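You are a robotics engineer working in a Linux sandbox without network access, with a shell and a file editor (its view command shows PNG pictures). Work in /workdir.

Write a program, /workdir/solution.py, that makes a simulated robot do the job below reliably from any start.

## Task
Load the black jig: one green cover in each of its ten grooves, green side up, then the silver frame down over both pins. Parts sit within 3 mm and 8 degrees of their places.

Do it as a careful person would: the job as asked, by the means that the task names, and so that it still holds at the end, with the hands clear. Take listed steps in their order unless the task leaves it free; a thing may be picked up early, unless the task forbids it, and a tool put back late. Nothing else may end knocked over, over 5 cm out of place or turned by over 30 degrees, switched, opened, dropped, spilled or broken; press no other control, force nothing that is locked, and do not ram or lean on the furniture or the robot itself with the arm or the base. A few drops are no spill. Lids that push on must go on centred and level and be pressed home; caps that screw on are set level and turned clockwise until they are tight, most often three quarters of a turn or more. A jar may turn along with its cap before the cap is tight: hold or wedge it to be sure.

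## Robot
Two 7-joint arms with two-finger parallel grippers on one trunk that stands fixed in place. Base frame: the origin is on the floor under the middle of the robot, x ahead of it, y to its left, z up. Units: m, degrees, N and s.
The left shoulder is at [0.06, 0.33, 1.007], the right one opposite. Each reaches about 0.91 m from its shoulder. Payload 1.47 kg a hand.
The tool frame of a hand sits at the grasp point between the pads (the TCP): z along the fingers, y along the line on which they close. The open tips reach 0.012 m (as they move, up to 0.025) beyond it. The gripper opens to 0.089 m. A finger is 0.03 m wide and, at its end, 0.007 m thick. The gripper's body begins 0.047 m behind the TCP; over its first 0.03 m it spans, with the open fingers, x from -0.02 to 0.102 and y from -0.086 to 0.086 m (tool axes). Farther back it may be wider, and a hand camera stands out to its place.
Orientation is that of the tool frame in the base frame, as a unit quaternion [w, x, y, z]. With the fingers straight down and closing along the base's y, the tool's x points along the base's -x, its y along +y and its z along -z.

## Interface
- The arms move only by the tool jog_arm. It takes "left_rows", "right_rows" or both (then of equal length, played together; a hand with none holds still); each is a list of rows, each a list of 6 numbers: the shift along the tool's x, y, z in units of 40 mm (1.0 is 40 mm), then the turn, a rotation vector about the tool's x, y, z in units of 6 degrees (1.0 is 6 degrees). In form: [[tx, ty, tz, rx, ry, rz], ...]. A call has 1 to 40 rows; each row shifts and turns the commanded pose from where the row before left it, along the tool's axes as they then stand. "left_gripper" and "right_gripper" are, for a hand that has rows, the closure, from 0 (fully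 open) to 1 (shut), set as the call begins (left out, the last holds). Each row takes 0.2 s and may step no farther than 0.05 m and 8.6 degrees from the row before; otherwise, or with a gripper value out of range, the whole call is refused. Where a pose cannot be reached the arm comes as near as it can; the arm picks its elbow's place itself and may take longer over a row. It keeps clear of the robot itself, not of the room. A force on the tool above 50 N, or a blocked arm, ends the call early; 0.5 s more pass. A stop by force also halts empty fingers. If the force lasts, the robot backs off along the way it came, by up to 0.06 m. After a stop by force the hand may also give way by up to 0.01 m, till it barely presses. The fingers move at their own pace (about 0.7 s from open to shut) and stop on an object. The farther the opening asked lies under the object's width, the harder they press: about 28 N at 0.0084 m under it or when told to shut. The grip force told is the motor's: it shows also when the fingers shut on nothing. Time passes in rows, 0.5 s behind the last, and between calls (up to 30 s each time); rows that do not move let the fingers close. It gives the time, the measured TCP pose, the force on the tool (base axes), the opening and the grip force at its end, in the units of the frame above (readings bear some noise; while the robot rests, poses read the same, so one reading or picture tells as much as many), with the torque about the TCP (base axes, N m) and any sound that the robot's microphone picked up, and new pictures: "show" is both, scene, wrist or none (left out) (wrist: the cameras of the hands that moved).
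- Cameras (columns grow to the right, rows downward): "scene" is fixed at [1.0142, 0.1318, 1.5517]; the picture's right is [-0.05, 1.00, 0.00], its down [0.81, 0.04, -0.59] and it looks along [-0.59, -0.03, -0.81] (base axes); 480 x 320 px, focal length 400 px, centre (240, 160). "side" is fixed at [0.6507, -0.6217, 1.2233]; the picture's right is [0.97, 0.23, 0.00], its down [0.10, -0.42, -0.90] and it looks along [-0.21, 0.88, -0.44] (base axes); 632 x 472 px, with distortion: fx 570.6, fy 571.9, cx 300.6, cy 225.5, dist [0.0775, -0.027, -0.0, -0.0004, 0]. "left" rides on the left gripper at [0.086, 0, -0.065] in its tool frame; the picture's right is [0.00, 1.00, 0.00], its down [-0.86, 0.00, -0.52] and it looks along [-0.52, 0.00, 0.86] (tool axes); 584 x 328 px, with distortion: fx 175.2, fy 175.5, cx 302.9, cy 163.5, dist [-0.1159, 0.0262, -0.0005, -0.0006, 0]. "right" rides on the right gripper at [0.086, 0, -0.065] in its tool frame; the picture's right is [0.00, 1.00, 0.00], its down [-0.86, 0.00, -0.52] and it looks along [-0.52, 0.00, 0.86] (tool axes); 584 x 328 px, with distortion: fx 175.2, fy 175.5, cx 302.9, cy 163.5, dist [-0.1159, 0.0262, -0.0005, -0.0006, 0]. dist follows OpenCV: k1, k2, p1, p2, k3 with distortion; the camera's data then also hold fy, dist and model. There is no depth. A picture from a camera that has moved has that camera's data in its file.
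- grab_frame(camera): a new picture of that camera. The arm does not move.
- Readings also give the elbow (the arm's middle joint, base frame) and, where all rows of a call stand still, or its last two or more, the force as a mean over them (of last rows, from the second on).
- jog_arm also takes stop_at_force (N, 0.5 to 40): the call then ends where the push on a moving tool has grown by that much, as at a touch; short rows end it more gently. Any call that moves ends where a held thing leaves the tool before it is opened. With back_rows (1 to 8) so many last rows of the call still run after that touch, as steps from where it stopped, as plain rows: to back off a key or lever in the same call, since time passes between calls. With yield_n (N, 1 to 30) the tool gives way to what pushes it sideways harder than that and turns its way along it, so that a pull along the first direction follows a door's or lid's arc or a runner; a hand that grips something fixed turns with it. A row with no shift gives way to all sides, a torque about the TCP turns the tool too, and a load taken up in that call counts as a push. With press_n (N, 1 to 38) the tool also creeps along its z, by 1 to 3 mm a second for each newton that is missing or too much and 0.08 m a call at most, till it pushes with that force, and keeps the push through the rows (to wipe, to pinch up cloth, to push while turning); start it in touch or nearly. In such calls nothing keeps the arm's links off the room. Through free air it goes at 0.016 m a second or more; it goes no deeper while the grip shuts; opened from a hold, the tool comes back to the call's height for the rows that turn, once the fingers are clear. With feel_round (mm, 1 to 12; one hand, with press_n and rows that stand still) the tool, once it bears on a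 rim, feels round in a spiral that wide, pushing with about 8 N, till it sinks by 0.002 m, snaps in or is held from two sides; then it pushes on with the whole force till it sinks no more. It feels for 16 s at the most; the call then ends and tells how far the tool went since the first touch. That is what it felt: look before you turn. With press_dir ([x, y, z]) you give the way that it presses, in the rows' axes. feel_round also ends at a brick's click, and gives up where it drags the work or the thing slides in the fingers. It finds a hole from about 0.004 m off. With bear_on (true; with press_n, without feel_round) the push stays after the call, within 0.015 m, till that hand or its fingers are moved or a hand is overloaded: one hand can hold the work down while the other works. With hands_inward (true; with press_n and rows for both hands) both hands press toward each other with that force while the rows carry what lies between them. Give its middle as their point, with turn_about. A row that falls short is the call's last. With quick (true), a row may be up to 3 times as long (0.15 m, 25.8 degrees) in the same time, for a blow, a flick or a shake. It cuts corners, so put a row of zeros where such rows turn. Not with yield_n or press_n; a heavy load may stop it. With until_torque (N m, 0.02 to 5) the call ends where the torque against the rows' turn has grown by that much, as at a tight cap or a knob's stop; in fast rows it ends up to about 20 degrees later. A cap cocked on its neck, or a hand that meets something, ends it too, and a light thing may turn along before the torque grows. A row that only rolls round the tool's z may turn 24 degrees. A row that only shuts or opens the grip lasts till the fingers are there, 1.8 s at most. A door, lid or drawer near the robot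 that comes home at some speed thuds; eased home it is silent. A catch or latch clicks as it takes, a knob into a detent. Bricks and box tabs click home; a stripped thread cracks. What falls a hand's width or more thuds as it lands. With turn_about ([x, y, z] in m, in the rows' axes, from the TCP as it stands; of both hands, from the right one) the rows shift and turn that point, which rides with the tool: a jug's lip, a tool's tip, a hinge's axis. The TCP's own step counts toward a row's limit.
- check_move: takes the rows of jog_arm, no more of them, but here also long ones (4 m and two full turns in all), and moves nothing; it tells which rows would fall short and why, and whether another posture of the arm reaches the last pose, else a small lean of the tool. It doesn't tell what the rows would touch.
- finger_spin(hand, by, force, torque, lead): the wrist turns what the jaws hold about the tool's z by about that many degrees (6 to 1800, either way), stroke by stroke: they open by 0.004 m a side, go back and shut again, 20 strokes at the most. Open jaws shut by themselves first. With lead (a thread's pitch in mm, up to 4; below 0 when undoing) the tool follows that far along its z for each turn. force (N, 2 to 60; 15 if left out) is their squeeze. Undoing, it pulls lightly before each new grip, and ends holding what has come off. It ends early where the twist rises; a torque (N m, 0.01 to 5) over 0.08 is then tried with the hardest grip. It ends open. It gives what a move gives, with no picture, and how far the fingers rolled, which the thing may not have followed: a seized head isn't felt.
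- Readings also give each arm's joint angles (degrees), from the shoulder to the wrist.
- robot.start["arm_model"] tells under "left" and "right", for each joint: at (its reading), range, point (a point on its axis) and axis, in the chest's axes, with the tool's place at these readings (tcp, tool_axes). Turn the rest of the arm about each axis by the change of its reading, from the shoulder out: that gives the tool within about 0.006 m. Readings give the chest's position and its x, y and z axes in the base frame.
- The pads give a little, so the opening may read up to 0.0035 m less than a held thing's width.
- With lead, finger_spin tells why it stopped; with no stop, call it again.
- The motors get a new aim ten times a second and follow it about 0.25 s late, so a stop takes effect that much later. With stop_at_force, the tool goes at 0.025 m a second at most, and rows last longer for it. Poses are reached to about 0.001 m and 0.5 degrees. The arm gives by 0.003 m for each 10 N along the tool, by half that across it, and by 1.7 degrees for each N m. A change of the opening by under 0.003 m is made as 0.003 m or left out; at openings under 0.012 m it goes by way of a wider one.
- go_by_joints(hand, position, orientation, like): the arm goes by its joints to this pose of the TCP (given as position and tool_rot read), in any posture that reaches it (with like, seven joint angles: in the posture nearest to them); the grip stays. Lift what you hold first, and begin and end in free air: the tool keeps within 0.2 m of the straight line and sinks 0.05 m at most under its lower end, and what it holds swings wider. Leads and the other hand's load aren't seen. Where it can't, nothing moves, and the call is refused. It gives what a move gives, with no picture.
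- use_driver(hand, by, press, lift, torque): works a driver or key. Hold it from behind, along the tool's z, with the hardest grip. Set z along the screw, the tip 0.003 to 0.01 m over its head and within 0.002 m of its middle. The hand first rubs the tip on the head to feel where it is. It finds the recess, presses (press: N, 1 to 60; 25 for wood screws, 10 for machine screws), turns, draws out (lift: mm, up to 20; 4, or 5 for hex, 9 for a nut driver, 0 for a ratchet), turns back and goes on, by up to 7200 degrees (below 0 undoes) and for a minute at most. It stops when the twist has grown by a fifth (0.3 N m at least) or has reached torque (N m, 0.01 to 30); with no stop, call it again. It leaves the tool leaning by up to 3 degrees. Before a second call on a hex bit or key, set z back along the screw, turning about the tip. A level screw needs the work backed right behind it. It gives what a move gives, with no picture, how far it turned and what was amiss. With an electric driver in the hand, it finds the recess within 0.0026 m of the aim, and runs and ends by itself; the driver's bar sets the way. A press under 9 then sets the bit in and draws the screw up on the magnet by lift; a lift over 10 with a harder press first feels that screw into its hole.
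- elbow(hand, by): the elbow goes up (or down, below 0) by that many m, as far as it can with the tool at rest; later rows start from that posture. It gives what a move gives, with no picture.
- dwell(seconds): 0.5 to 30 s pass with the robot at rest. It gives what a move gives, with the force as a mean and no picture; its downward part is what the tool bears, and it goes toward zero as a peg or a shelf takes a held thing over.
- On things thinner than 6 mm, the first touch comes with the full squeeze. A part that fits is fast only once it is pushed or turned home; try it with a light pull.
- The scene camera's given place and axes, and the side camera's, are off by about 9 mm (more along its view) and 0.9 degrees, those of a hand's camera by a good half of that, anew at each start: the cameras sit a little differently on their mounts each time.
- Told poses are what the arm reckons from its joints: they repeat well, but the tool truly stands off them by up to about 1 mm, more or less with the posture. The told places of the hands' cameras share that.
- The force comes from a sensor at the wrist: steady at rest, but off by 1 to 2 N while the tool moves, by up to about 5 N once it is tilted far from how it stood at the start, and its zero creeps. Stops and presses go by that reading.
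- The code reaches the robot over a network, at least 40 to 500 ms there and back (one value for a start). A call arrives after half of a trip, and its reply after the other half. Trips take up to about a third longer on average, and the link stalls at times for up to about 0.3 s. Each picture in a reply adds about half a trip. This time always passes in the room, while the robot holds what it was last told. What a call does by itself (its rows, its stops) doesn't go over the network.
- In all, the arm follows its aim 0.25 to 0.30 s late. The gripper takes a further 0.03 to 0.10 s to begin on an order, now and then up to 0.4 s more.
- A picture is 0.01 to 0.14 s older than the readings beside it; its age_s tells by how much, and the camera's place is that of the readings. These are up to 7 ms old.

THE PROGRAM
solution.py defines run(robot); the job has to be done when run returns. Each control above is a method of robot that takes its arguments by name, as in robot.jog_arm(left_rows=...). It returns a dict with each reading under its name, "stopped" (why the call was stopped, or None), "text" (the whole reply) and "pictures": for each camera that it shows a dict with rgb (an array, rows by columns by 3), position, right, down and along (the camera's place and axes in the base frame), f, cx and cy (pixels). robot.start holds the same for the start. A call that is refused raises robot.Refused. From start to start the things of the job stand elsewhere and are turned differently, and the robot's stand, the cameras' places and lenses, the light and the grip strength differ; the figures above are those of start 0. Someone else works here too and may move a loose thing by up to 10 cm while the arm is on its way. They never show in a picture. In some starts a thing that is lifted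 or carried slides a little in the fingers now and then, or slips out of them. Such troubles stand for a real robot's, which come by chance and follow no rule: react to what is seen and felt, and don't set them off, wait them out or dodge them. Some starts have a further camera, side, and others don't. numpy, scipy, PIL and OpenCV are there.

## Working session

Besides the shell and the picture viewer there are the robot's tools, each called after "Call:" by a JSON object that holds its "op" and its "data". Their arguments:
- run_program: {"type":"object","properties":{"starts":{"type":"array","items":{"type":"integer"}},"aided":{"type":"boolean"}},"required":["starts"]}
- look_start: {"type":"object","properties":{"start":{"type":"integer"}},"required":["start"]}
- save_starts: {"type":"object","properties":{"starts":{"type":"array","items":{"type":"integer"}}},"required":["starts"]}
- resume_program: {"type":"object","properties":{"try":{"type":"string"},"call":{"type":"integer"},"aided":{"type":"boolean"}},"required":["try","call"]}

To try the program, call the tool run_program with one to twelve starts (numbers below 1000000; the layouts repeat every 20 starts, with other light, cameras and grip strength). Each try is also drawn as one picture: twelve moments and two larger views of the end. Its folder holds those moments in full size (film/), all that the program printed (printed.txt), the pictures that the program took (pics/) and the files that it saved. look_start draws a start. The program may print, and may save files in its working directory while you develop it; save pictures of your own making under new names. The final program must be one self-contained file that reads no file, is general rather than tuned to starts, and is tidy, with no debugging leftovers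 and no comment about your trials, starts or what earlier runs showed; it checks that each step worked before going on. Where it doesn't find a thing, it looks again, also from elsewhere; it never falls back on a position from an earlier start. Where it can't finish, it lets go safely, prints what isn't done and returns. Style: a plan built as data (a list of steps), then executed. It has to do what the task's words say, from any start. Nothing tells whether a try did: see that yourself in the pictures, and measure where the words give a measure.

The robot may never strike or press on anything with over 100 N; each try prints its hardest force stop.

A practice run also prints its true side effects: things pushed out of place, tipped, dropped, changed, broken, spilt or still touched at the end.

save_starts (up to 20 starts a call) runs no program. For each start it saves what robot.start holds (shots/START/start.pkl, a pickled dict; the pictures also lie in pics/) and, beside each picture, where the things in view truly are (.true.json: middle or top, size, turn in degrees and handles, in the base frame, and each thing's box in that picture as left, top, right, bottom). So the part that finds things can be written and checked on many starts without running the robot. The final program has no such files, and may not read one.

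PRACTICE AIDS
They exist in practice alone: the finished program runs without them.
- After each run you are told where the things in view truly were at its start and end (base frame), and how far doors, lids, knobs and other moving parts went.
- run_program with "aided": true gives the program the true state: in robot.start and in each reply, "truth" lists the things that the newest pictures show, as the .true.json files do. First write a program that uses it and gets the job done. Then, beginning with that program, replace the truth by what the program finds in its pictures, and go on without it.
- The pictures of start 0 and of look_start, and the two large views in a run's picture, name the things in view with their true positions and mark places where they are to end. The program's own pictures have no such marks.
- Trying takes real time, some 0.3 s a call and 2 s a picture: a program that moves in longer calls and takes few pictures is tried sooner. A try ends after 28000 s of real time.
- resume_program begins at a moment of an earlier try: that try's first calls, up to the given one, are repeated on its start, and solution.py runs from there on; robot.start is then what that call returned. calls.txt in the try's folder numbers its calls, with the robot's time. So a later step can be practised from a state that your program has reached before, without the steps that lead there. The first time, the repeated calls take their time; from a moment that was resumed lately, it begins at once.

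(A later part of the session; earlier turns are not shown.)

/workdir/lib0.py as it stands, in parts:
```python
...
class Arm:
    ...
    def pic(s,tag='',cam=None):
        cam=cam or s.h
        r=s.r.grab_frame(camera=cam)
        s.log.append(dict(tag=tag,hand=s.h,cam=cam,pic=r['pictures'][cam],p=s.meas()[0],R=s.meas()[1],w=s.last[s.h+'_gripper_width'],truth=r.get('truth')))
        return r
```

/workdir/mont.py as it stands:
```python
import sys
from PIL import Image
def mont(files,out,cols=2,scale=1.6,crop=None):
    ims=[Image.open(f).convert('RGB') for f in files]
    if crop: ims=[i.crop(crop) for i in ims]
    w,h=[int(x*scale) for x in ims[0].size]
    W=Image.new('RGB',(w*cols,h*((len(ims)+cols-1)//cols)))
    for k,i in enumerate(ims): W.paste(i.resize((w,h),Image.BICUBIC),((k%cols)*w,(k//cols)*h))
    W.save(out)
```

View /workdir/pics/m.png

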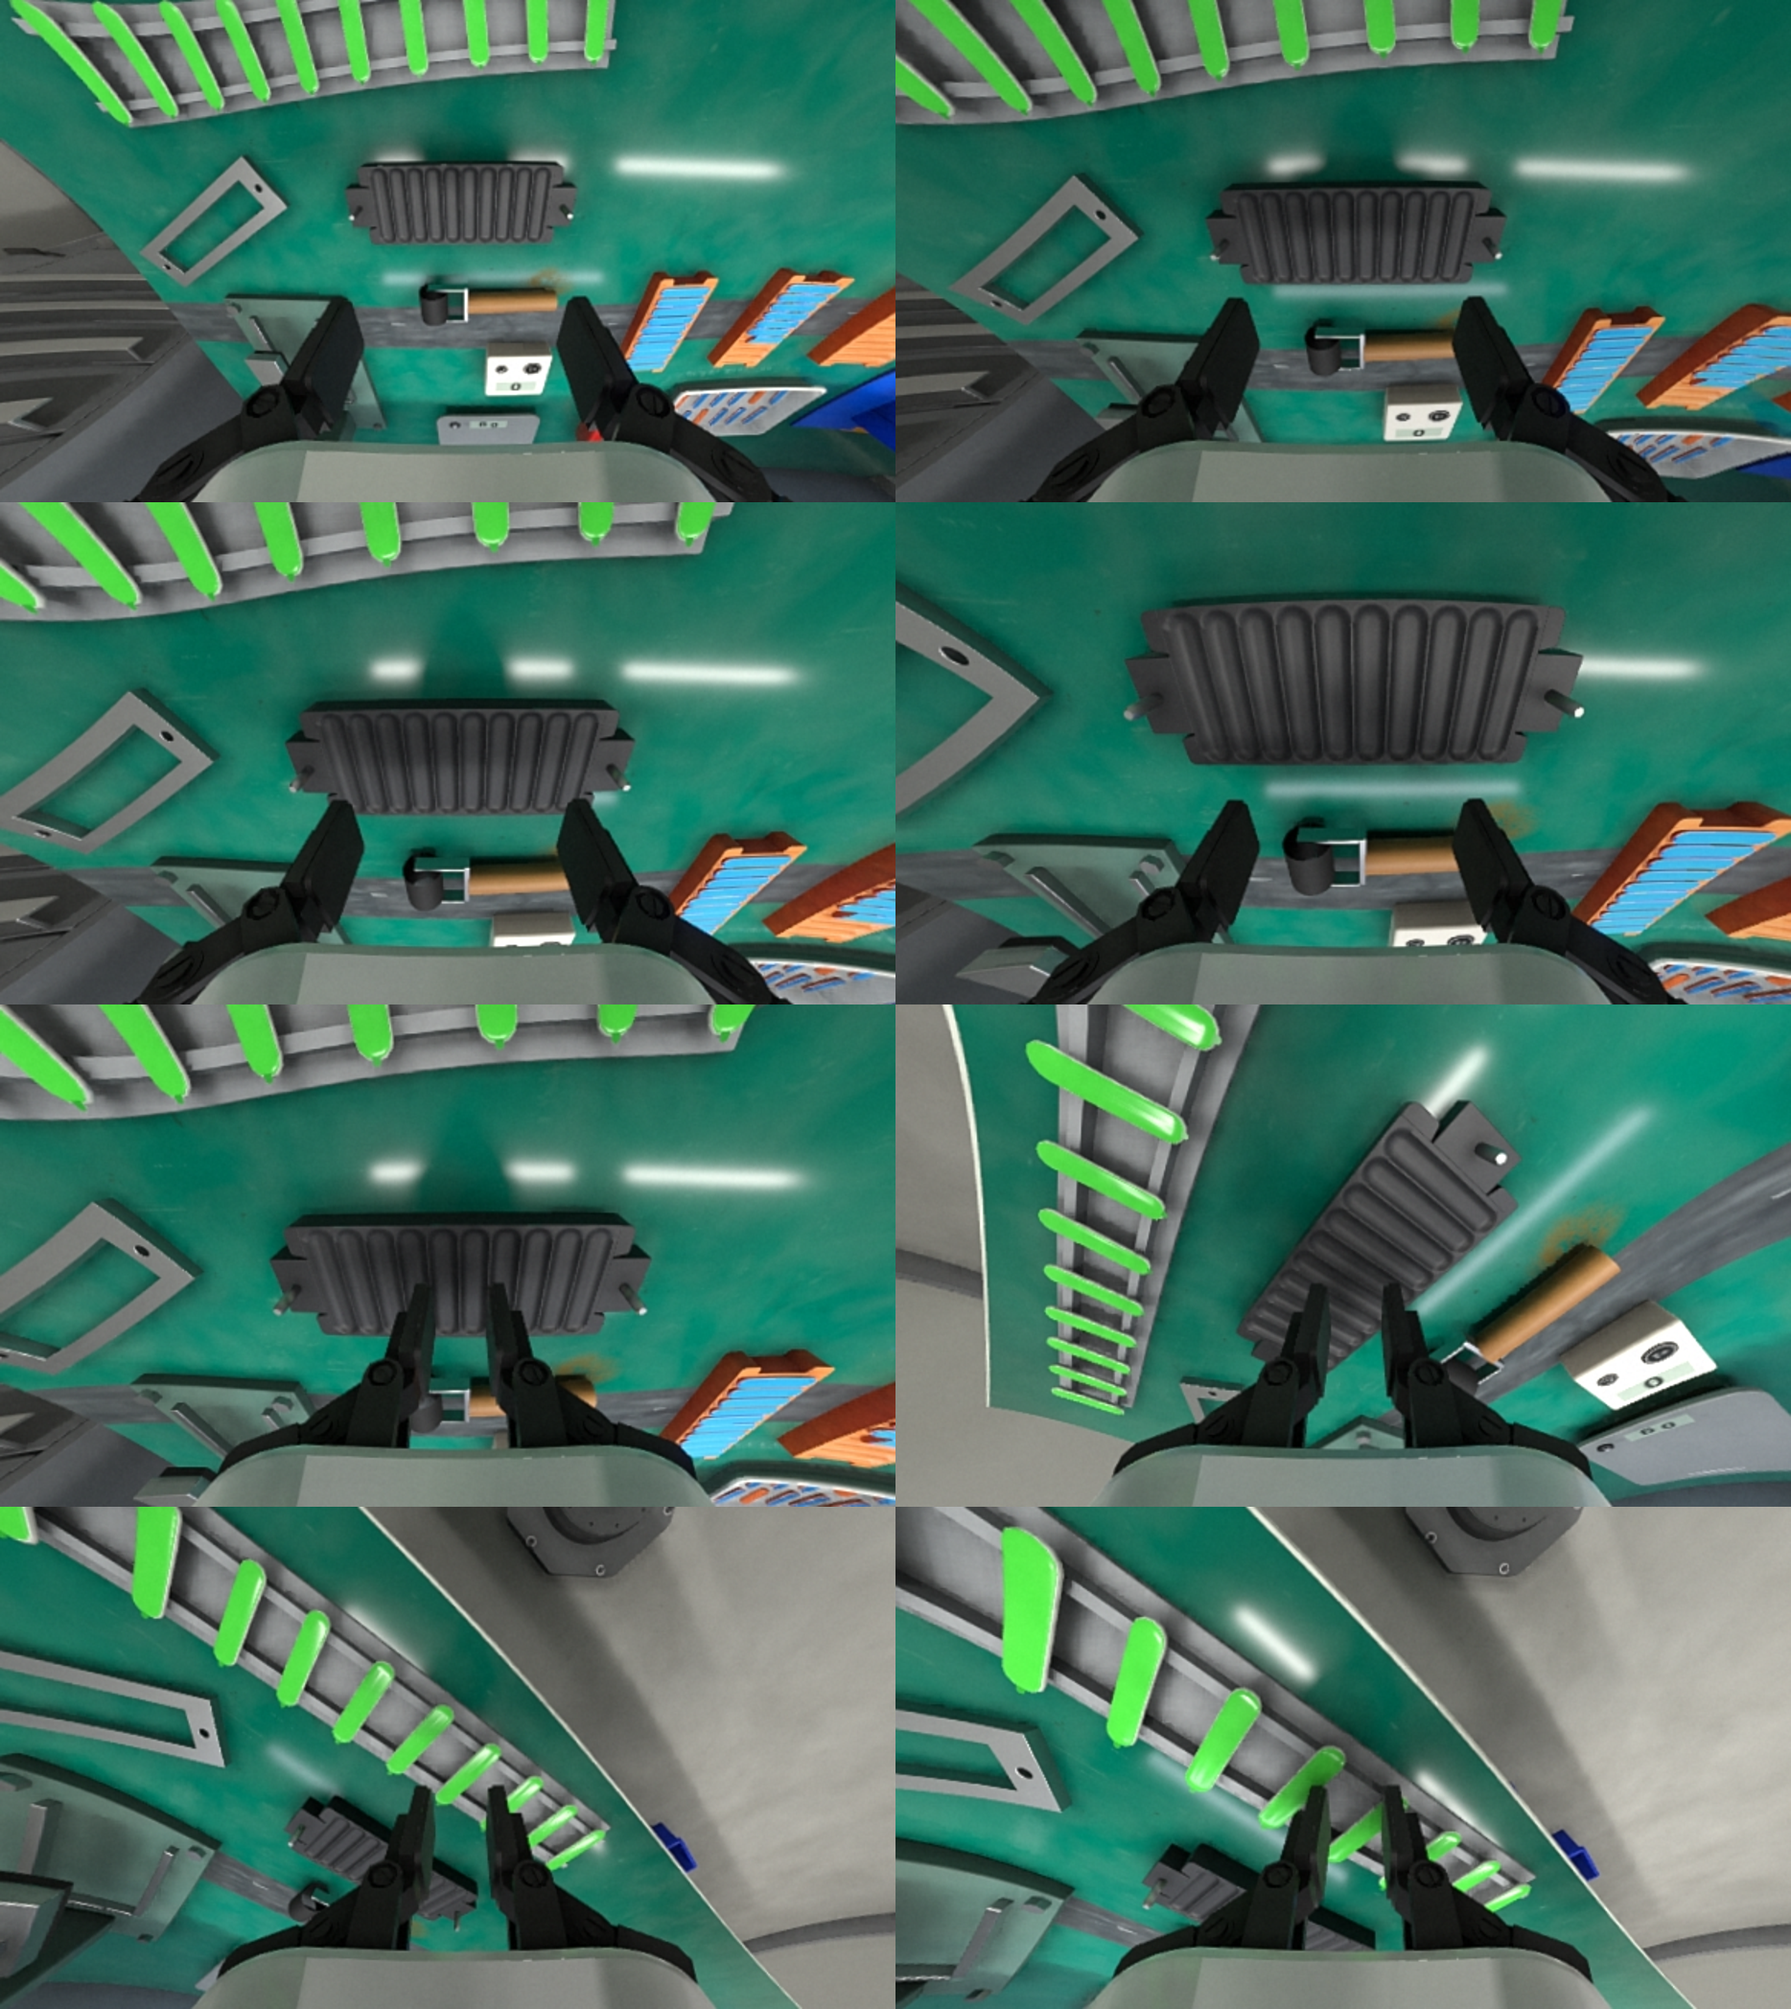

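```bash
cd /workdir; cat > cam0.py <<'E'
import numpy as np, cv2, pickle
from PIL import Image
def proj(pic,P,Rc=None,c=None):
    Rc=np.array([pic['right'],pic['down'],pic['along']]) if Rc is None else Rc
    c=pic['position'] if c is None else c
    q=(P-c)@Rc.T
    z=np.maximum(q[...,2],1e-4)
    x,y=q[...,0]/z,q[...,1]/z
    d=pic.get('dist',[0]*5); r2=x*x+y*y
    k=1+d[0]*r2+d[1]*r2*r2
    xd=x*k+2*d[2]*x*y+d[3]*(r2+2*x*x); yd=y*k+d[2]*(r2+2*y*y)+2*d[3]*x*y
    return np.stack([pic['cx']+pic['f']*xd,pic['cy']+pic.get('fy',pic['f'])*yd],-1)
def rect(pic,c,yaw,z,L,W,res,Rc=None,cc=None):
    a=np.radians(yaw); u=np.array([np.cos(a),np.sin(a),0]); v=np.array([np.sin(a),-np.cos(a),0])
    s=np.arange(-L/2,L/2+1e-9,res); t=np.arange(-W/2,W/2+1e-9,res)
    P=np.array([c[0],c[1],z])+s[None,:,None]*u+t[:,None,None]*v
    uv=proj(pic,P,Rc,cc).astype(np.float32)
    return cv2.remap(pic['rgb'],uv[...,0],uv[...,1],cv2.INTER_CUBIC)
E
python3 - <<'E'
from cam0 import *
log=pickle.load(open('runs/003_start2/log.pkl','rb'))
for l in log: 
    p=l['pic'];Rc=np.array([p['right'],p['down'],p['along']])
    print(l['tag'],np.round(l['R'].T@(p['position']-l['p']),4),np.round(Rc@l['R'],4).tolist(),p['age_s'])
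im=rect(log[3]['pic'],[0.65,0.08],90,0.776,0.22,0.10,0.000125)
im=np.clip(im.astype(float)*2,0,255).astype(np.uint8)
for k in range(0,im.shape[1],80): im[:10,k]=255
for k in range(0,im.shape[0],80): im[k,:10]=255
b=cv2.resize(log[7]['pic']['rgb'][0:200,50:330],None,fx=6.29,fy=6.29,interpolation=cv2.INTER_CUBIC)[:1000,:1761]
Image.fromarray(np.vstack([im,b])).save('pics/m.png')
E
```

```text
jig0.92 [ 0.0859  0.     -0.0638] [[-0.0013, 1.0, 0.0006], [-0.8552, -0.0008, -0.5183], [-0.5183, -0.0012, 0.8552]] 0.092
jig0.86 [ 0.0858  0.0001 -0.0638] [[-0.0014, 1.0, 0.0008], [-0.8553, -0.0008, -0.5182], [-0.5182, -0.0014, 0.8553]] 0.076
jig0.83 [ 0.0856  0.     -0.0638] [[-0.0012, 1.0, 0.0008], [-0.8552, -0.0006, -0.5183], [-0.5183, -0.0013, 0.8552]] 0.08
jigfar [ 0.086   0.     -0.0636] [[-0.0014, 1.0, 0.001], [-0.8553, -0.0007, -0.5181], [-0.5181, -0.0016, 0.8553]] 0.098
jig [ 0.0858 -0.0006 -0.0641] [[-0.0018, 1.0, 0.0004], [-0.8554, -0.0014, -0.518], [-0.518, -0.0012, 0.8554]] 0.092
jigalong [ 0.0852 -0.0022 -0.0632] [[-0.0034, 1.0, -0.0018], [-0.8559, -0.0038, -0.5172], [-0.5172, -0.0003, 0.8559]] 0.087
cov [ 0.0861 -0.0006 -0.0637] [[-0.0003, 1.0, 0.001], [-0.8557, 0.0003, -0.5175], [-0.5175, -0.0009, 0.8557]] 0.07
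cov [ 0.086  -0.0006 -0.0641] [[-0.0004, 1.0, 0.0013], [-0.856, 0.0003, -0.5171], [-0.517, -0.0012, 0.856]] 0.084
s [ 0.1205 -1.16   -0.5028] [[-0.9987, -0.0512, 0.0069], [0.0252, -0.3665, 0.9301], [-0.0451, 0.929, 0.3673]] 0.098
g0 [ 0.086  -0.0008 -0.0639] [[-0.001, 1.0, -0.0001], [-0.855, -0.0009, -0.5186], [-0.5187, -0.0004, 0.8551]] 0.072
g0.3 [ 0.0858 -0.0008 -0.064 ] [[-0.001, 1.0, 0.001], [-0.8563, -0.0003, -0.5164], [-0.5164, -0.0014, 0.8563]] 0.09
g0.6 [ 0.0858 -0.0008 -0.0641] [[-0.001, 1.0, 0.001], [-0.8563, -0.0003, -0.5164], [-0.5164, -0.0014, 0.8563]] 0.084
g0.7 [ 0.0858 -0.0008 -0.064 ] [[-0.001, 1.0, 0.001], [-0.8563, -0.0003, -0.5164], [-0.5165, -0.0013, 0.8563]] 0.069
g0.75 [ 0.0858 -0.0007 -0.0641] [[-0.001, 1.0, 0.001], [-0.8563, -0.0003, -0.5164], [-0.5165, -0.0014, 0.8563]] 0.077
g0.8 [ 0.0858 -0.0007 -0.0641] [[-0.001, 1.0, 0.0011], [-0.8563, -0.0003, -0.5164], [-0.5165, -0.0014, 0.8563]] 0.091
g0.85 [ 0.0858 -0.0008 -0.0641] [[-0.001, 1.0, 0.0011], [-0.8563, -0.0003, -0.5164], [-0.5164, -0.0014, 0.8563]] 0.086
g0.9 [ 0.0858 -0.0008 -0.0641] [[-0.001, 1.0, 0.001], [-0.8563, -0.0003, -0.5164], [-0.5164, -0.0014, 0.8563]] 0.07
g1.0 [ 0.0858 -0.0008 -0.0641] [[-0.001, 1.0, 0.001], [-0.8563, -0.0003, -0.5164], [-0.5164, -0.0014, 0.8563]] 0.088
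```

View /workdir/pics/m.png

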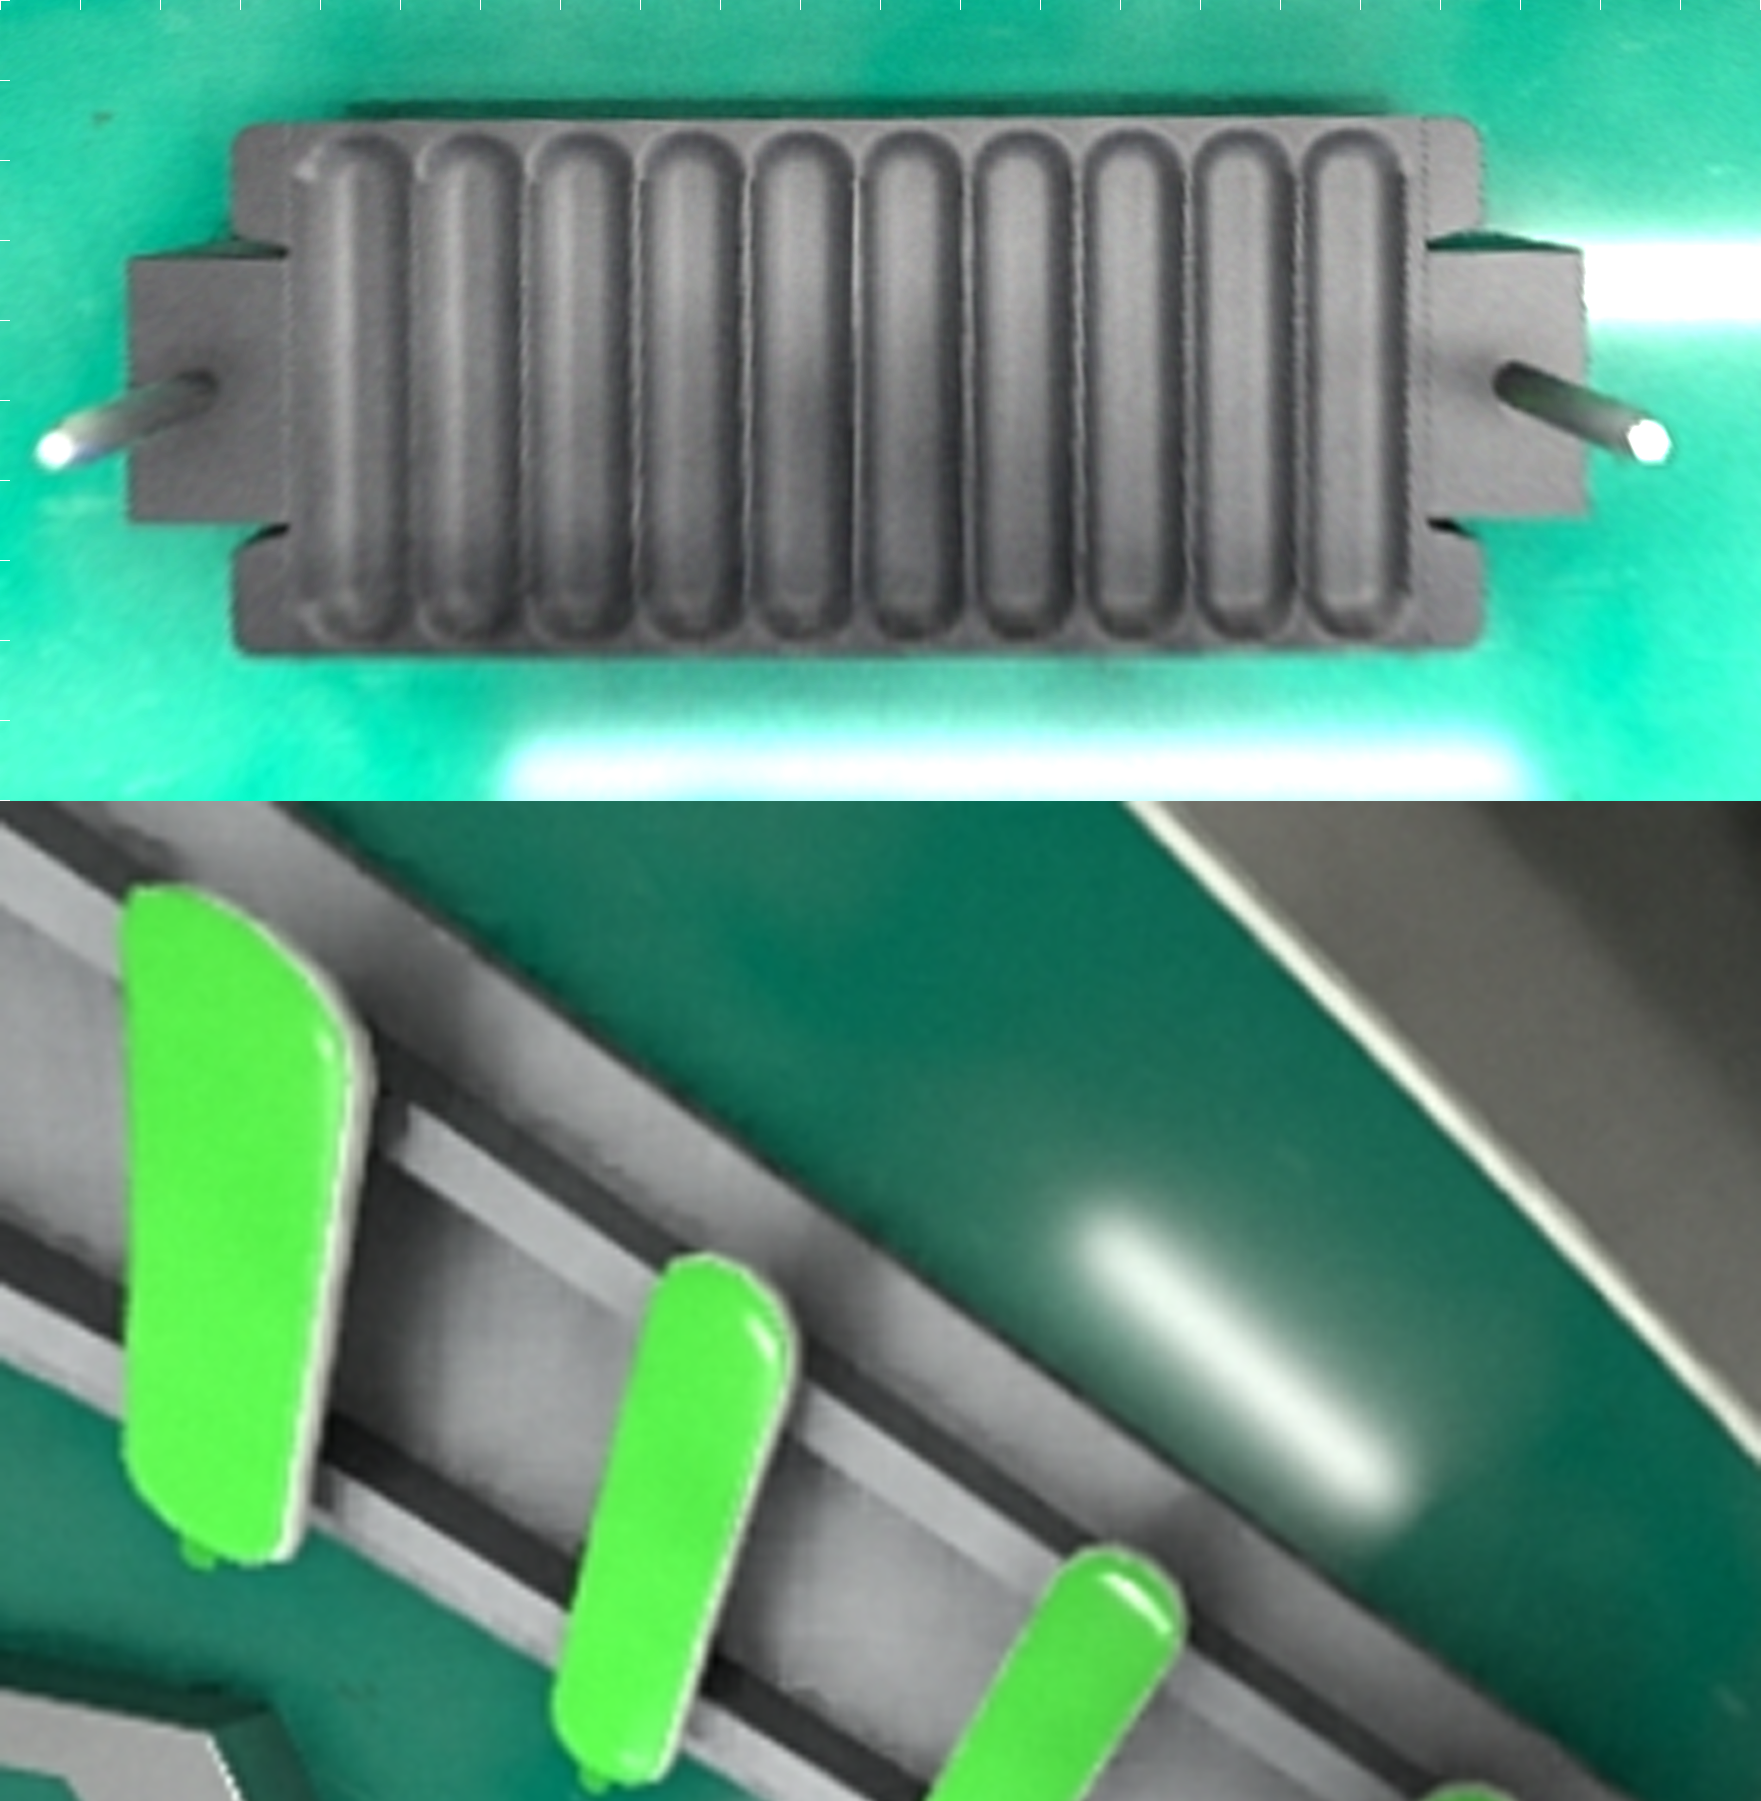

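```bash
cd /workdir; cat > lib0.py <<'E'
import numpy as np, pickle, os
from scipy.spatial.transform import Rotation as Rot
def rot_of(q): return Rot.from_quat([q[1],q[2],q[3],q[0]]).as_matrix()
def down(yaw, lean=0.0):
    "tool x points along yaw; lean tips the fingers toward tool x"
    return Rot.from_euler('z',yaw,degrees=True).as_matrix()@np.diag([1.,-1,-1])@Rot.from_euler('y',lean,degrees=True).as_matrix()
class Arm:
    def __init__(s,robot,hand):
        s.r=robot; s.h=hand; s.last=robot.start; s.sync(); s.log=[]
    def meas(s): return np.array(s.last[s.h+'_position']), rot_of(s.last[s.h+'_tool_rot'])
    def sync(s): s.p,s.R=s.meas()
    def rows(s,p,R,step=0.035,turn=7):
        rv=Rot.from_matrix(s.R.T@R).as_rotvec()
        n=int(max(1,np.ceil(np.linalg.norm(p-s.p)/step),np.ceil(np.degrees(np.linalg.norm(rv))/turn)))
        out=[];Rk=s.R
        for k in range(n):
            out.append(list(Rk.T@(p-s.p)/n/0.04)+list(np.degrees(rv)/n/6)); Rk=Rk@Rot.from_rotvec(rv/n).as_matrix()
        return out
    def go(s,p=None,R=None,step=0.035,grip=None,hold=0,**kw):
        p=s.p if p is None else np.array(p,float); R=s.R if R is None else R
        rows=s.rows(p,R,step)+[[0]*6]*hold
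        a={s.h+'_rows':[[float(x) for x in r] for r in rows]}
        if grip is not None: a[s.h+'_gripper']=float(grip)
        s.last=s.r.jog_arm(**a,**kw); s.p,s.R=p,R
        mp,mR=s.meas()
        print(s.h,'t',s.last['time_s'],'go',np.round(p,4),'err mm',np.round((mp-p)*1e3,2),'deg',np.round(np.degrees(Rot.from_matrix(mR@R.T).as_rotvec()),2),'F',s.last[s.h+'_ft_force'],'w',s.last[s.h+'_gripper_width'],s.last[s.h+'_grasp_force'],s.last[s.h+'_joint angles'],s.last['stopped'])
        if s.last['stopped'] or np.linalg.norm(mp-p)>0.004: s.sync(); print([l for l in s.last['text'].split('\n') if not l.startswith(('left_','right_','chest','time'))])
        return s.last
    def pic(s,tag='',cam=None):
        cam=cam or s.h
        r=s.r.grab_frame(camera=cam)
        s.log.append(dict(tag=tag,hand=s.h,cam=cam,pic=r['pictures'][cam],p=s.meas()[0],R=s.meas()[1],cp=s.p,cR=s.R,w=s.last[s.h+'_gripper_width'],q=s.last[s.h+'_joint angles'],truth=r.get('truth')))
        return r
E
cat > body.py <<'E'
def run(robot):
    things=robot.start['truth']
    jig=[t for t in things if t['name']=='black grooved jig'][0]
    fr=[t for t in things if t['name']=='hold-down frame'][0]
    cov=[t for t in things if t['name']=='green cover']
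    L=Arm(robot,'left'); R=Arm(robot,'right')
    R.go([0.33,-0.50,1.05],down(-180-60))
    c=np.array(jig['centre'])
    def view(A,cam,yaw,lean,tag):
        Rr=down(yaw,lean); A.go(np.array(cam)-Rr@[0.086,0,-0.065],Rr,hold=2); A.pic(tag)
    L.go([0.55,0.15,0.95],down(200))
    for yaw in (200,250,300,360,410,450):
        view(L,[0.62,0.08,0.93],yaw,0,'cal')
    view(L,[0.65,0.08,0.90],360,0,'jig')
    view(L,[0.65,0.08,0.90],360,15,'jig')
    view(L,[0.65,0.08,0.90],360,30,'jig')
    view(L,[0.72,0.08,0.90],360,15,'jig')
    view(L,[0.58,0.08,0.90],360,-10,'jig')
    view(L,[0.65,0.13,0.88],300,10,'jig')
    view(L,[0.65,0.03,0.88],300,10,'jig')
    view(L,[0.55,0.08,0.88],360,10,'cov')
    view(L,[0.55,0.13,0.865],360,0,'cov')
    # touches
    for (x,y,lean) in ((0.60,0.24,0),(0.60,0.24,12),(0.65,0.08,0),(0.62,0.08,12)):
        L.go([x,y,0.85],down(0,lean),grip=0.85)
        z0=0.76 if y>0.2 else 0.776
        L.go([x,y,z0+0.034],hold=2)
        L.go([x,y,z0+0.018],step=0.0005,stop_at_force=3)
        print('touch',x,y,lean,L.meas()[0],L.last['left_ft_force'])
        for k in range(3):
            L.go(L.p+[0,0,0.0007],hold=3); print('   ',L.meas()[0],L.last['left_mean force'])
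        L.go([x,y,0.85])
    L.go([0.40,0.48,1.0],down(20))
    R.go([0.55,-0.22,0.95],down(90))
    for yaw in (90,45,0,-45,-90):
        view(R,[0.65,-0.17,0.93],yaw,0,'cal')
    view(R,[0.674,-0.18,0.88],-60,0,'frame')
    view(R,[0.674,-0.18,0.88],30,0,'frame')
    view(R,[0.674,-0.18,0.88],30,25,'frame')
    view(R,[0.65,0.0,0.90],30,15,'jig')
    view(R,[0.65,0.08,0.90],30,15,'jig')
    pickle.dump(L.log+R.log,open('log.pkl','wb'))
E
cat lib0.py body.py > solution.py
```

```text
(no output)
```

Call:
{"op": "run_program", "data": {"starts": [2], "aided": true}}

```text
start 2: the program ran to its end; ended at 144 s after 82 calls; force stops 0; side effects: none; picture: runs/004_start2/film.png
truly, at the start (base frame, m): black grooved jig middle [0.65, 0.08, 0.777], turned -90.0 degrees; green cover middle [0.51, 0.171, 0.774], turned 5.0 degrees; green cover middle [0.512, 0.131, 0.774], turned 7.0 degrees; green cover middle [0.515, 0.091, 0.774], turned 7.0 degrees; green cover middle [0.52, 0.05, 0.774], turned 5.0 degrees; green cover middle [0.523, 0.01, 0.774], turned 3.0 degrees; green cover middle [0.527, -0.03, 0.774], turned 5.0 degrees; green cover middle [0.53, -0.07, 0.774], turned 8.0 degrees; green cover middle [0.533, -0.109, 0.774], turned 5.0 degrees; green cover middle [0.537, -0.149, 0.774], turned 3.0 degrees; green cover middle [0.541, -0.189, 0.774], turned 3.0 degrees; hold-down frame middle [0.674, -0.18, 0.764], turned -60.0 degrees; ribbed cover rest middle [0.525, -0.01, 0.766], turned -85.0 degrees; press lever middle [0.859, -0.17, 1.078], turned to -0.0 degrees (shut 0.0, open 80.0)
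truly, at the end (base frame, m): black grooved jig middle [0.647, 0.065, 0.777], turned -88.0 degrees; green cover middle [0.51, 0.171, 0.774], turned 5.0 degrees; green cover middle [0.512, 0.131, 0.774], turned 7.0 degrees; green cover middle [0.515, 0.091, 0.774], turned 7.0 degrees; green cover middle [0.52, 0.05, 0.774], turned 5.0 degrees; green cover middle [0.523, 0.01, 0.774], turned 3.0 degrees; green cover middle [0.527, -0.03, 0.774], turned 5.0 degrees; green cover middle [0.53, -0.07, 0.774], turned 8.0 degrees; green cover middle [0.533, -0.109, 0.774], turned 5.0 degrees; green cover middle [0.537, -0.149, 0.774], turned 3.0 degrees; green cover middle [0.541, -0.189, 0.774], turned 3.0 degrees; hold-down frame middle [0.674, -0.18, 0.764], turned -60.0 degrees; ribbed cover rest middle [0.525, -0.01, 0.766], turned -85.0 degrees; roller wheel middle [0.76, 0.05, 0.775], turned to 0.4 degrees (shut 0.0, open 360.0); hand roller middle [0.76, 0.112, 0.772], turned -90.0 degrees; clear key middle [0.86, 0.128, 0.786], slid to -0.0 (shut 0.0, open 0.002)
truly, parts that move: press lever turns from 0 (shut) to 80 (open) degrees: -0 at the start, -0 to -0 on the way, -0 at the end; roller wheel turns from 0 (shut) to 360 (open) degrees: 0.4 at the start, 0.4 to 0.4 on the way, 0.4 at the end; clear key slides from 0 (shut) to 2 (open) mm: -0 at the start, -0 to -0 on the way, -0 at the end; plus-one key slides from 0 (shut) to 2 (open) mm: -0 at the start, -0 to -0 on the way, -0 at the end; press ram slides from 0 (shut) to 28 (open) mm: 0 at the start, 0 to 0 on the way, 0 at the end
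.6192 0.0805 0.805 ] [0.06, -0.03, -0.12]
left t 105.6 go [0.6193 0.0804 0.8059] err mm [0.  0.1 0.1] deg [-0.11 -0.11 -0.01] F [0.3, 0.1, 0.0] w 0.0127 0.1 [69.4, 46.7, -52.0, 101.6, 45.4, 43.0, -1.7] None
    [0.6193 0.0805 0.806 ] [0.08, -0.02, -0.16]
left t 107.0 go [0.62 0.08 0.85] err mm [-0.1 -0.1  0.4] deg [-0.11 -0.11 -0.01] F [0.1, 0.0, 0.0] w 0.0127 0.2 [71.3, 42.7, -55.5, 100.8, 40.9, 47.3, 0.8] None
left t 111.3 go [0.4  0.48 1.  ] err mm [ 1.9  0.6 -1.9] deg [-0.07 -0.25 -0.19] F [0.1, -0.1, 0.0] w 0.0127 0.1 [105.4, 28.5, -136.9, 130.9, 20.2, 71.6, -22.0] None
right t 114.5 go [ 0.55 -0.22  0.95] err mm [-0.7 -0.3 -1.4] deg [ 0.    0.49 -0.16] F [-0.4, 0.4, -0.3] w 0.0888 0.0 [64.4, 12.3, -55.6, 111.0, 11.5, 63.0, -85.8] None
right t 116.5 go [ 0.65  -0.256  0.865] err mm [-1.3 -0.2 -2. ] deg [-0.16  0.16  0.08] F [-0.3, 0.3, -0.2] w 0.0888 0.1 [42.5, 38.3, -45.1, 92.8, 29.7, 61.8, -101.0] None
right t 119.6 go [ 0.5892 -0.2308  0.865 ] err mm [-1.09 -0.29 -1.  ] deg [-0.04  0.11  0.03] F [-0.4, 0.4, -0.2] w 0.0888 0.0 [61.3, 33.3, -58.6, 107.9, 33.5, 58.2, -57.0] None
right t 122.6 go [ 0.564 -0.17   0.865] err mm [-1.4 -0.2 -1. ] deg [-0.23  0.    0.11] F [-0.4, 0.1, -0.2] w 0.0888 0.1 [75.2, 37.5, -67.1, 109.7, 39.8, 60.6, -9.2] None
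right t 125.7 go [ 0.5892 -0.1092  0.865 ] err mm [-0.99 -0.31 -1.4 ] deg [-0.12  0.3   0.23] F [-0.2, 0.4, -0.4] w 0.0888 0.0 [74.0, 48.8, -68.1, 96.9, 48.2, 69.3, 38.4] None
right t 128.8 go [ 0.65  -0.084  0.865] err mm [-1.2 -0.2 -1.8] deg [-0.08  0.57  0.16] F [0.0, 0.4, -0.4] w 0.0888 0.0 [61.9, 60.1, -67.2, 75.5, 54.5, 78.9, 86.2] None
right t 131.4 go [ 0.631  -0.1055  0.815 ] err mm [-1.8  -0.08 -1.  ] deg [-0.14  0.21 -0.1 ] F [-0.2, 0.2, -0.3] w 0.0888 0.0 [64.9, 58.4, -63.3, 86.9, 54.3, 69.6, 52.5] None
right t 135.7 go [ 0.5995 -0.223   0.815 ] err mm [-1.62  0.1  -1.6 ] deg [-0.09  0.33 -0.2 ] F [-0.1, 0.4, -0.1] w 0.0888 0.2 [59.7, 42.2, -56.9, 106.1, 42.5, 56.3, -45.9] None
right t 138.1 go [ 0.6303 -0.2052  0.7847] err mm [-1.69  0.34 -1.44] deg [-0.09  0.21  0.16] F [0.0, 0.4, -0.2] w 0.0888 0.1 [51.6, 36.1, -40.4, 116.6, 75.1, 26.8, -75.2] None
right t 141.0 go [ 0.5926 -0.0331  0.815 ] err mm [-1.63 -0.08 -1.46] deg [-0.14  0.21 -0.08] F [-0.2, 0.1, -0.3] w 0.0888 0.0 [73.3, 41.8, -49.7, 106.2, 50.7, 38.7, -33.2] None
right t 143.3 go [0.5926 0.0469 0.815 ] err mm [-1.43  0.32 -1.76] deg [-0.14  0.21 -0.08] F [-0.5, 0.2, -0.3] w 0.0888 0.1 [75.1, 49.1, -49.3, 94.5, 50.0, 43.3, -23.3] None
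```

```bash
cd /workdir; cut -c1-230 runs/004_start2/printed.txt | head -52 | sed 's/err mm//; s/  */ /g'; python3 - <<'E'
from cam0 import *
from mont import *
log=pickle.load(open('runs/004_start2/log.pkl','rb'))
for i,l in enumerate(log): 
    p=l['pic'];Rc=np.array([p['right'],p['down'],p['along']])
    j=[(t['centre'],t['yaw']) for t in l['truth'] if 'jig' in t['name']]
    print(i,l['tag'],np.round(1e3*l['R'].T@(p['position']-l['p']),1),np.round(1e3*l['cR'].T@(p['position']-l['cp']),1),j)
    Image.fromarray(p['rgb']).save(f'pics/t{i}.png')
mont([f'pics/t{i}.png' for i in range(len(log))],'pics/m.png',4,0.8)
E
```

```text
right t 2.9 go [ 0.33 -0.5 1.05] [-0.7 -1.1 0.2] deg [0.06 0.1 0.1 ] F [0.2, 0.0, -0.2] w 0.0888 0.0 [39.8, -55.1, -45.5, 129.0, -35.9, 95.1, -114.0] None
left t 5.3 go [0.55 0.15 0.95] [ 0.9 -0.2 0.4] deg [ 0.07 0.25 -0.08] F [0.1, -0.1, -0.2] w 0.0888 0.2 [50.8, 13.1, -33.4, 105.9, 8.0, 63.6, -145.6] None
left t 7.7 go [0.7008 0.1094 0.865 ] [ 0.09 -0.31 -0.2 ] deg [0.11 0.02 0.04] F [0.0, -0.1, -0.3] w 0.0888 0.1 [33.6, 51.3, -26.1, 61.7, 21.3, 71.4, -150.6] None
left t 11.0 go [0.6494 0.1608 0.865 ] [-0.01 -0.21 -0.1 ] deg [-0.09 -0.07 0.05] F [0.2, 0.0, -0.1] w 0.0888 0.0 [45.9, 39.9, -40.0, 87.2, 27.7, 62.9, -110.1] None
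left t 14.2 go [0.577 0.1545 0.865 ] [-0.2 -0.18 0.2 ] deg [-0.06 -0.1 -0. ] F [0.2, 0.0, 0.1] w 0.0888 0.1 [64.4, 31.4, -52.8, 106.2, 29.6, 57.2, -61.0] None
left t 17.7 go [0.534 0.08 0.865] [ 0.3 -0.4 0.3] deg [-0.11 -0.11 0.11] F [0.1, 0.3, 0.1] w 0.0888 0.1 [82.5, 36.8, -64.2, 107.8, 38.4, 60.3, 2.4] None
left t 20.9 go [0.5647 0.0141 0.865 ] [ 0.28 -1.02 0.2 ] deg [-0.05 0.1 0.16] F [0.0, 0.1, 0.0] w 0.0888 0.0 [78.4, 50.5, -65.0, 90.4, 47.8, 70.7, 54.8] None
left t 23.8 go [ 0.62 -0.006 0.865] [ 0. -0.1 0.2] deg [-0.08 -0.24 0.16] F [0.0, 0.2, 0.0] w 0.0888 0.0 [67.0, 60.7, -64.9, 70.9, 53.6, 78.9, 96.6] None
left t 28.0 go [0.564 0.08 0.835] [-0.4 -0. 0.1] deg [-0.11 0. -0.11] F [0.1, 0.0, 0.0] w 0.0888 0.0 [74.9, 43.4, -59.4, 102.1, 43.0, 60.4, -0.8] None
left t 30.4 go [0.5838 0.08 0.815 ] [-0.55 -0.1 0.14] deg [-0.36 -0.06 0.07] F [0.1, -0.2, 0.2] w 0.0888 0.1 [80.9, 43.7, -58.7, 112.2, 49.6, 37.7, -4.1] None
left t 32.6 go [0.608 0.08 0.8007] [-0.22 -0. -0.31] deg [0. 0.09 0. ] F [0.2, 0.1, 0.2] w 0.0888 0.1 [80.8, 47.0, -52.5, 115.7, 62.4, 16.2, -12.2] None
left t 34.9 go [0.6538 0.08 0.815 ] [ 0.05 0.5 -0.16] deg [-0.11 0.18 -0.01] F [0.0, 0.2, 0.2] w 0.0888 0.0 [67.9, 51.9, -54.9, 95.4, 49.6, 44.6, -3.9] None
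left t 37.5 go [0.484 0.08 0.8509] [-0.02 -0.3 -0.42] deg [ 0.12 -0.02 0.1 ] F [0.3, 0.0, 0.1] w 0.0888 0.1 [83.0, 35.7, -63.4, 109.4, 38.1, 68.9, 2.8] None
left t 41.0 go [0.6133 0.1936 0.8011] [ 0.3 0.23 -0.35] deg [-0.07 -0.02 0.02] F [0.1, 0.0, 0.1] w 0.0888 0.0 [50.2, 36.3, -43.0, 108.5, 46.0, 45.5, -79.0] None
left t 43.2 go [0.6133 0.0936 0.8011] [-0.2 -0.07 0.05] deg [-0.07 -0.02 0.02] F [-0.1, 0.1, 0.2] w 0.0888 0.0 [57.6, 41.0, -42.5, 101.4, 46.5, 47.0, -68.1] None
left t 46.7 go [0.4766 0.08 0.8011] [ 0.21 -0.5 0.65] deg [-0.02 -0.1 0.23] F [0.3, 0.2, 0.0] w 0.0888 0.0 [99.2, 35.4, -66.1, 129.4, 47.7, 35.6, 0.4] None
left t 48.8 go [0.464 0.13 0.8 ] [-0.6 -0.7 0.6] deg [-0.23 -0.11 0.34] F [0.3, 0.1, 0.1] w 0.0888 0.0 [92.8, 31.5, -67.5, 129.9, 42.9, 45.5, -3.8] None
left t 52.0 go [0.6 0.24 0.85] [-0.6 -0.4 -0.4] deg [-0.11 0. 0.34] F [0.0, 0.0, 0.1] w 0.0127 0.0 [61.0, 39.4, -61.3, 105.6, 40.2, 59.9, -16.4] None
left t 53.6 go [0.6 0.24 0.794] [-0.1 -0.8 0.1] deg [-0.11 0. 0.34] F [0.0, 0.1, 0.0] w 0.0127 0.1 [57.9, 44.6, -56.3, 106.8, 45.9, 54.7, -19.5] None
left t 58.9 go [0.6 0.24 0.778] [-0.6 -1.3 7.4] deg [-0.11 0. 0.34] F [0.0, -0.1, 0.7] w 0.0127 0.1 [57.4, 45.3, -55.3, 106.9, 46.6, 53.8, -19.8] stopped in row 23 (left hand): the force on the tool changed by as mu
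["left joints allow a turn about the tool's z of: [220.0, -200.0]", "stopped in row 23 (left hand): the force on the tool changed by as much as was asked; the commanded pose now lies on the row's line, as far along as the tool got
touch 0.6 0.24 0 [0.5994 0.2387 0.7854] [0.0, -0.1, 0.7]
left t 60.5 go [0.5994 0.2387 0.7861] [0.1 0.1 0.2] deg [0. 0. 0.] F [0.1, -0.1, 0.2] w 0.0127 0.0 [57.4, 45.2, -55.4, 106.9, 46.5, 53.8, -19.8] None
 [0.5995 0.2388 0.7863] [0.02, -0.17, 0.33]
left t 62.3 go [0.5994 0.2387 0.7868] [ 0.1 0.1 -0.6] deg [0. 0. 0.] F [0.1, -0.1, 0.1] w 0.0127 0.0 [57.4, 45.2, -55.4, 107.0, 46.5, 53.8, -19.8] None
 [0.5995 0.2388 0.7862] [0.1, -0.08, 0.05]
left t 64.7 go [0.5994 0.2387 0.7875] [ 0.5 1. -0. ] deg [0. 0. 0.] F [0.2, 0.0, 0.1] w 0.0127 0.1 [57.3, 45.1, -55.5, 106.9, 46.4, 53.9, -19.8] None
 [0.5999 0.2397 0.7875] [0.15, -0.12, 0.04]
left t 65.9 go [0.6 0.24 0.85] [0.2 1. 0.2] deg [ 0. -0.11 0. ] F [0.1, 0.5, 0.5] w 0.0127 0.1 [60.4, 38.9, -60.6, 105.7, 39.6, 59.5, -16.2] None
left t 67.1 go [0.6 0.24 0.85] [ 0.8 1. -0.4] deg [ 0.02 -0.06 -0.23] F [0.0, 0.1, 0.1] w 0.0127 0.1 [69.4, 34.5, -64.1, 117.8, 45.1, 41.5, -20.6] None
left t 68.7 go [0.6 0.24 0.794] [ 0.1 1.2 -0.2] deg [ 0.02 0.07 -0.23] F [0.0, 0.0, 0.1] w 0.0127 0.0 [62.8, 38.8, -54.9, 118.3, 51.8, 35.5, -25.0] None
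left t 72.4 go [0.6 0.24 0.778] [ 0.2 0.9 10. ] deg [ 0.02 0.07 -0.23] F [0.1, -0.1, 0.2] w 0.0127 0.1 [62.1, 39.3, -53.9, 118.2, 52.6, 34.9, -25.5] stopped in row 14 (left hand): the force on the tool changed by as mu
["left joints allow a turn about the tool's z of: [230.0, -210.0]", "stopped in row 14 (left hand): the force on the tool changed by as much as was asked; the commanded pose now lies on the row's line, as far along as the tool got
touch 0.6 0.24 12 [0.6002 0.2409 0.788 ] [0.1, -0.1, 0.2]
left t 74.1 go [0.6002 0.2409 0.7887] [ 0. 0. -0.7] deg [0. 0. 0.] F [0.0, 0.0, 0.1] w 0.0127 0.2 [62.1, 39.3, -53.9, 118.2, 52.6, 34.9, -25.5] None
 [0.6002 0.2409 0.788 ] [0.05, -0.01, 0.16]
left t 75.7 go [0.6002 0.2409 0.7894] [-0.1 0.1 -0.5] deg [0. 0. 0.] F [0.1, 0.1, 0.0] w 0.0127 0.1 [62.2, 39.2, -54.0, 118.3, 52.4, 35.0, -25.4] None
 [0.6001 0.241 0.7889] [0.14, 0.03, 0.08]
left t 77.3 go [0.6002 0.2409 0.7901] [-0.2 0.1 -0.3] deg [0. 0. 0.] F [0.1, 0.2, -0.1] w 0.0127 0.1 [62.3, 39.1, -54.2, 118.3, 52.3, 35.0, -25.3] None
 [0.6 0.241 0.7898] [0.11, 0.1, -0.07]
left t 78.5 go [0.6 0.24 0.85] [-0.3 -0.1 -0.5] deg [-0. -0.13 -0. ] F [0.5, -0.3, 0.3] w 0.0127 0.0 [68.5, 33.0, -62.6, 118.2, 43.0, 40.4, -19.3] None
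left t 80.3 go [0.65 0.08 0.85] [-0.1 0. -0.7] deg [ 0.46 0. -0.11] F [0.2, 0.3, 0.0] w 0.0127 0.0 [56.6, 52.8, -52.2, 77.0, 41.4, 70.1, 1.7] None
left t 81.9 go [0.65 0.08 0.81] [ 0.1 0.3 -0.6] deg [ 0.34 -0.11 -0.11] F [0.3, -0.1, 0.1] w 0.0127 0.0 [55.8, 55.3, -49.6, 78.9, 43.1, 65.5, 0.7] None
left t 87.7 go [0.65 0.08 0.794] [ 0.4 -0.4 5.8] deg [ 0.34 -0.11 -0.11] F [0.6, -0.6, 1.0] w 0.0127 0.1 [55.5, 56.0, -48.9, 79.0, 43.4, 64.6, 0.6] stopped in row 25 (left hand): the force on the tool changed by as much 
["left joints allow a turn about the tool's z of: [220.0, -180.0]", "stopped in row 25 (left hand): the force on the tool changed by as much as was asked; the commanded pose now lies on the row's line, as far along as the tool got
touch 0.65 0.08 0 [0.6504 0.0796 0.7998] [0.6, -0.6, 1.0]
left t 89.3 go [0.6504 0.0796 0.8005] [ 0. 0. -0.6] deg [0. 0. 0.] F [0.4, -0.7, 0.7] w 0.0127 0.1 [55.6, 56.0, -48.9, 79.0, 43.4, 64.5, 0.6] None
 [0.6504 0.0796 0.7999] [0.46, -0.74, 0.63]
left t 90.9 go [0.6504 0.0796 0.8012] [-0.2 0. -0.3] deg [0. 0. 0.] F [0.2, 0.0, 0.0] w 0.0127 0.0 [55.6, 55.9, -49.0, 79.0, 43.3, 64.6, 0.6] None
 [0.6502 0.0796 0.8009] [0.25, -0.01, 0.0]
left t 92.5 go [0.6504 0.0796 0.8019] [ 0.3 0. -0.1] deg [0. 0. 0.] F [0.2, -0.2, 0.0] w 0.0127 0.1 [55.6, 55.8, -49.0, 79.0, 43.3, 64.7, 0.6] None
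 [0.6507 0.0796 0.8018] [0.19, -0.14, -0.2]
0 cal [ 85.7  -0.3 -64.1] [ 85.8  -0.8 -63.9] [([0.65, 0.08, 0.777], -90.0)]
1 cal [ 86.2  -0.1 -64.2] [ 86.3  -0.1 -64.2] [([0.65, 0.08, 0.777], -90.0)]
2 cal [ 86.8  -0.5 -63.7] [ 86.8  -0.1 -64.1] [([0.65, 0.08, 0.777], -90.0)]
3 cal [ 86.9   0.3 -63.8] [ 87.1   0.4 -64.3] [([0.65, 0.08, 0.777], -90.0)]
4 cal [ 86.8   0.3 -63.8] [ 86.3   1.  -63.8] [([0.65, 0.08, 0.777], -90.0)]
5 cal [ 86.2   0.4 -63.7] [ 86.2  -0.1 -63.8] [([0.65, 0.08, 0.777], -90.0)]
6 jig [ 86.8   0.1 -63.9] [ 86.4   0.1 -64. ] [([0.65, 0.08, 0.777], -90.0)]
7 jig [ 86.7   0.2 -63.7] [ 86.2  -0.3 -64. ] [([0.65, 0.08, 0.777], -90.0)]
8 jig [ 86.7  -0.1 -63.5] [ 86.5  -0.1 -63.2] [([0.65, 0.08, 0.777], -90.0)]
9 jig [ 86.5   0.4 -63.9] [ 86.7  -0.2 -63.5] [([0.65, 0.08, 0.777], -90.0)]
10 jig [ 87.1  -0.  -64.2] [ 87.1   0.2 -63.8] [([0.65, 0.08, 0.777], -90.0)]
11 jig [ 86.2  -0.1 -63.7] [ 86.   -0.5 -63.5] [([0.65, 0.08, 0.777], -90.0)]
12 jig [ 86.5  -0.5 -63.6] [ 86.3  -0.4 -63.7] [([0.647, 0.064, 0.777], -88.0)]
13 cov [ 86.4   0.1 -63.3] [ 86.6   0.3 -64.1] [([0.647, 0.064, 0.777], -88.0)]
14 cov [ 86.8   0.4 -63.6] [ 86.1   0.3 -64.4] [([0.647, 0.064, 0.777], -88.0)]
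15 cal [ 85.1  -0.4 -65.3] [ 85.1  -1.6 -63.1] [([0.647, 0.065, 0.777], -88.0)]
16 cal [ 85.4   0.8 -65.1] [ 84.5   0.2 -63.9] [([0.647, 0.065, 0.777], -88.0)]
17 cal [ 86.2   1.1 -65. ] [ 84.8   0.9 -64. ] [([0.647, 0.065, 0.777], -88.0)]
18 cal [ 86.8   1.1 -65.4] [ 86.5   1.3 -63.8] [([0.647, 0.065, 0.777], -88.0)]
19 cal [ 87.6   0.5 -65.3] [ 87.7   0.8 -63.6] [([0.647, 0.065, 0.777], -88.0)]
20 frame [ 87.3   0.5 -65.1] [ 86.5   2.  -64.1] [([0.647, 0.065, 0.777], -88.0)]
21 frame [ 85.7   1.  -65.6] [ 84.7   0.5 -63.5] [([0.647, 0.065, 0.777], -88.0)]
22 frame [ 85.9   1.1 -65.8] [ 84.4  -0.1 -64.7] [([0.647, 0.065, 0.777], -88.0)]
23 jig [ 85.5   1.1 -65. ] [ 84.1   0.4 -63.6] [([0.647, 0.065, 0.777], -88.0)]
24 jig [ 85.8   1.3 -65.5] [ 84.6   0.3 -63.7] [([0.647, 0.065, 0.777], -88.0)]
```

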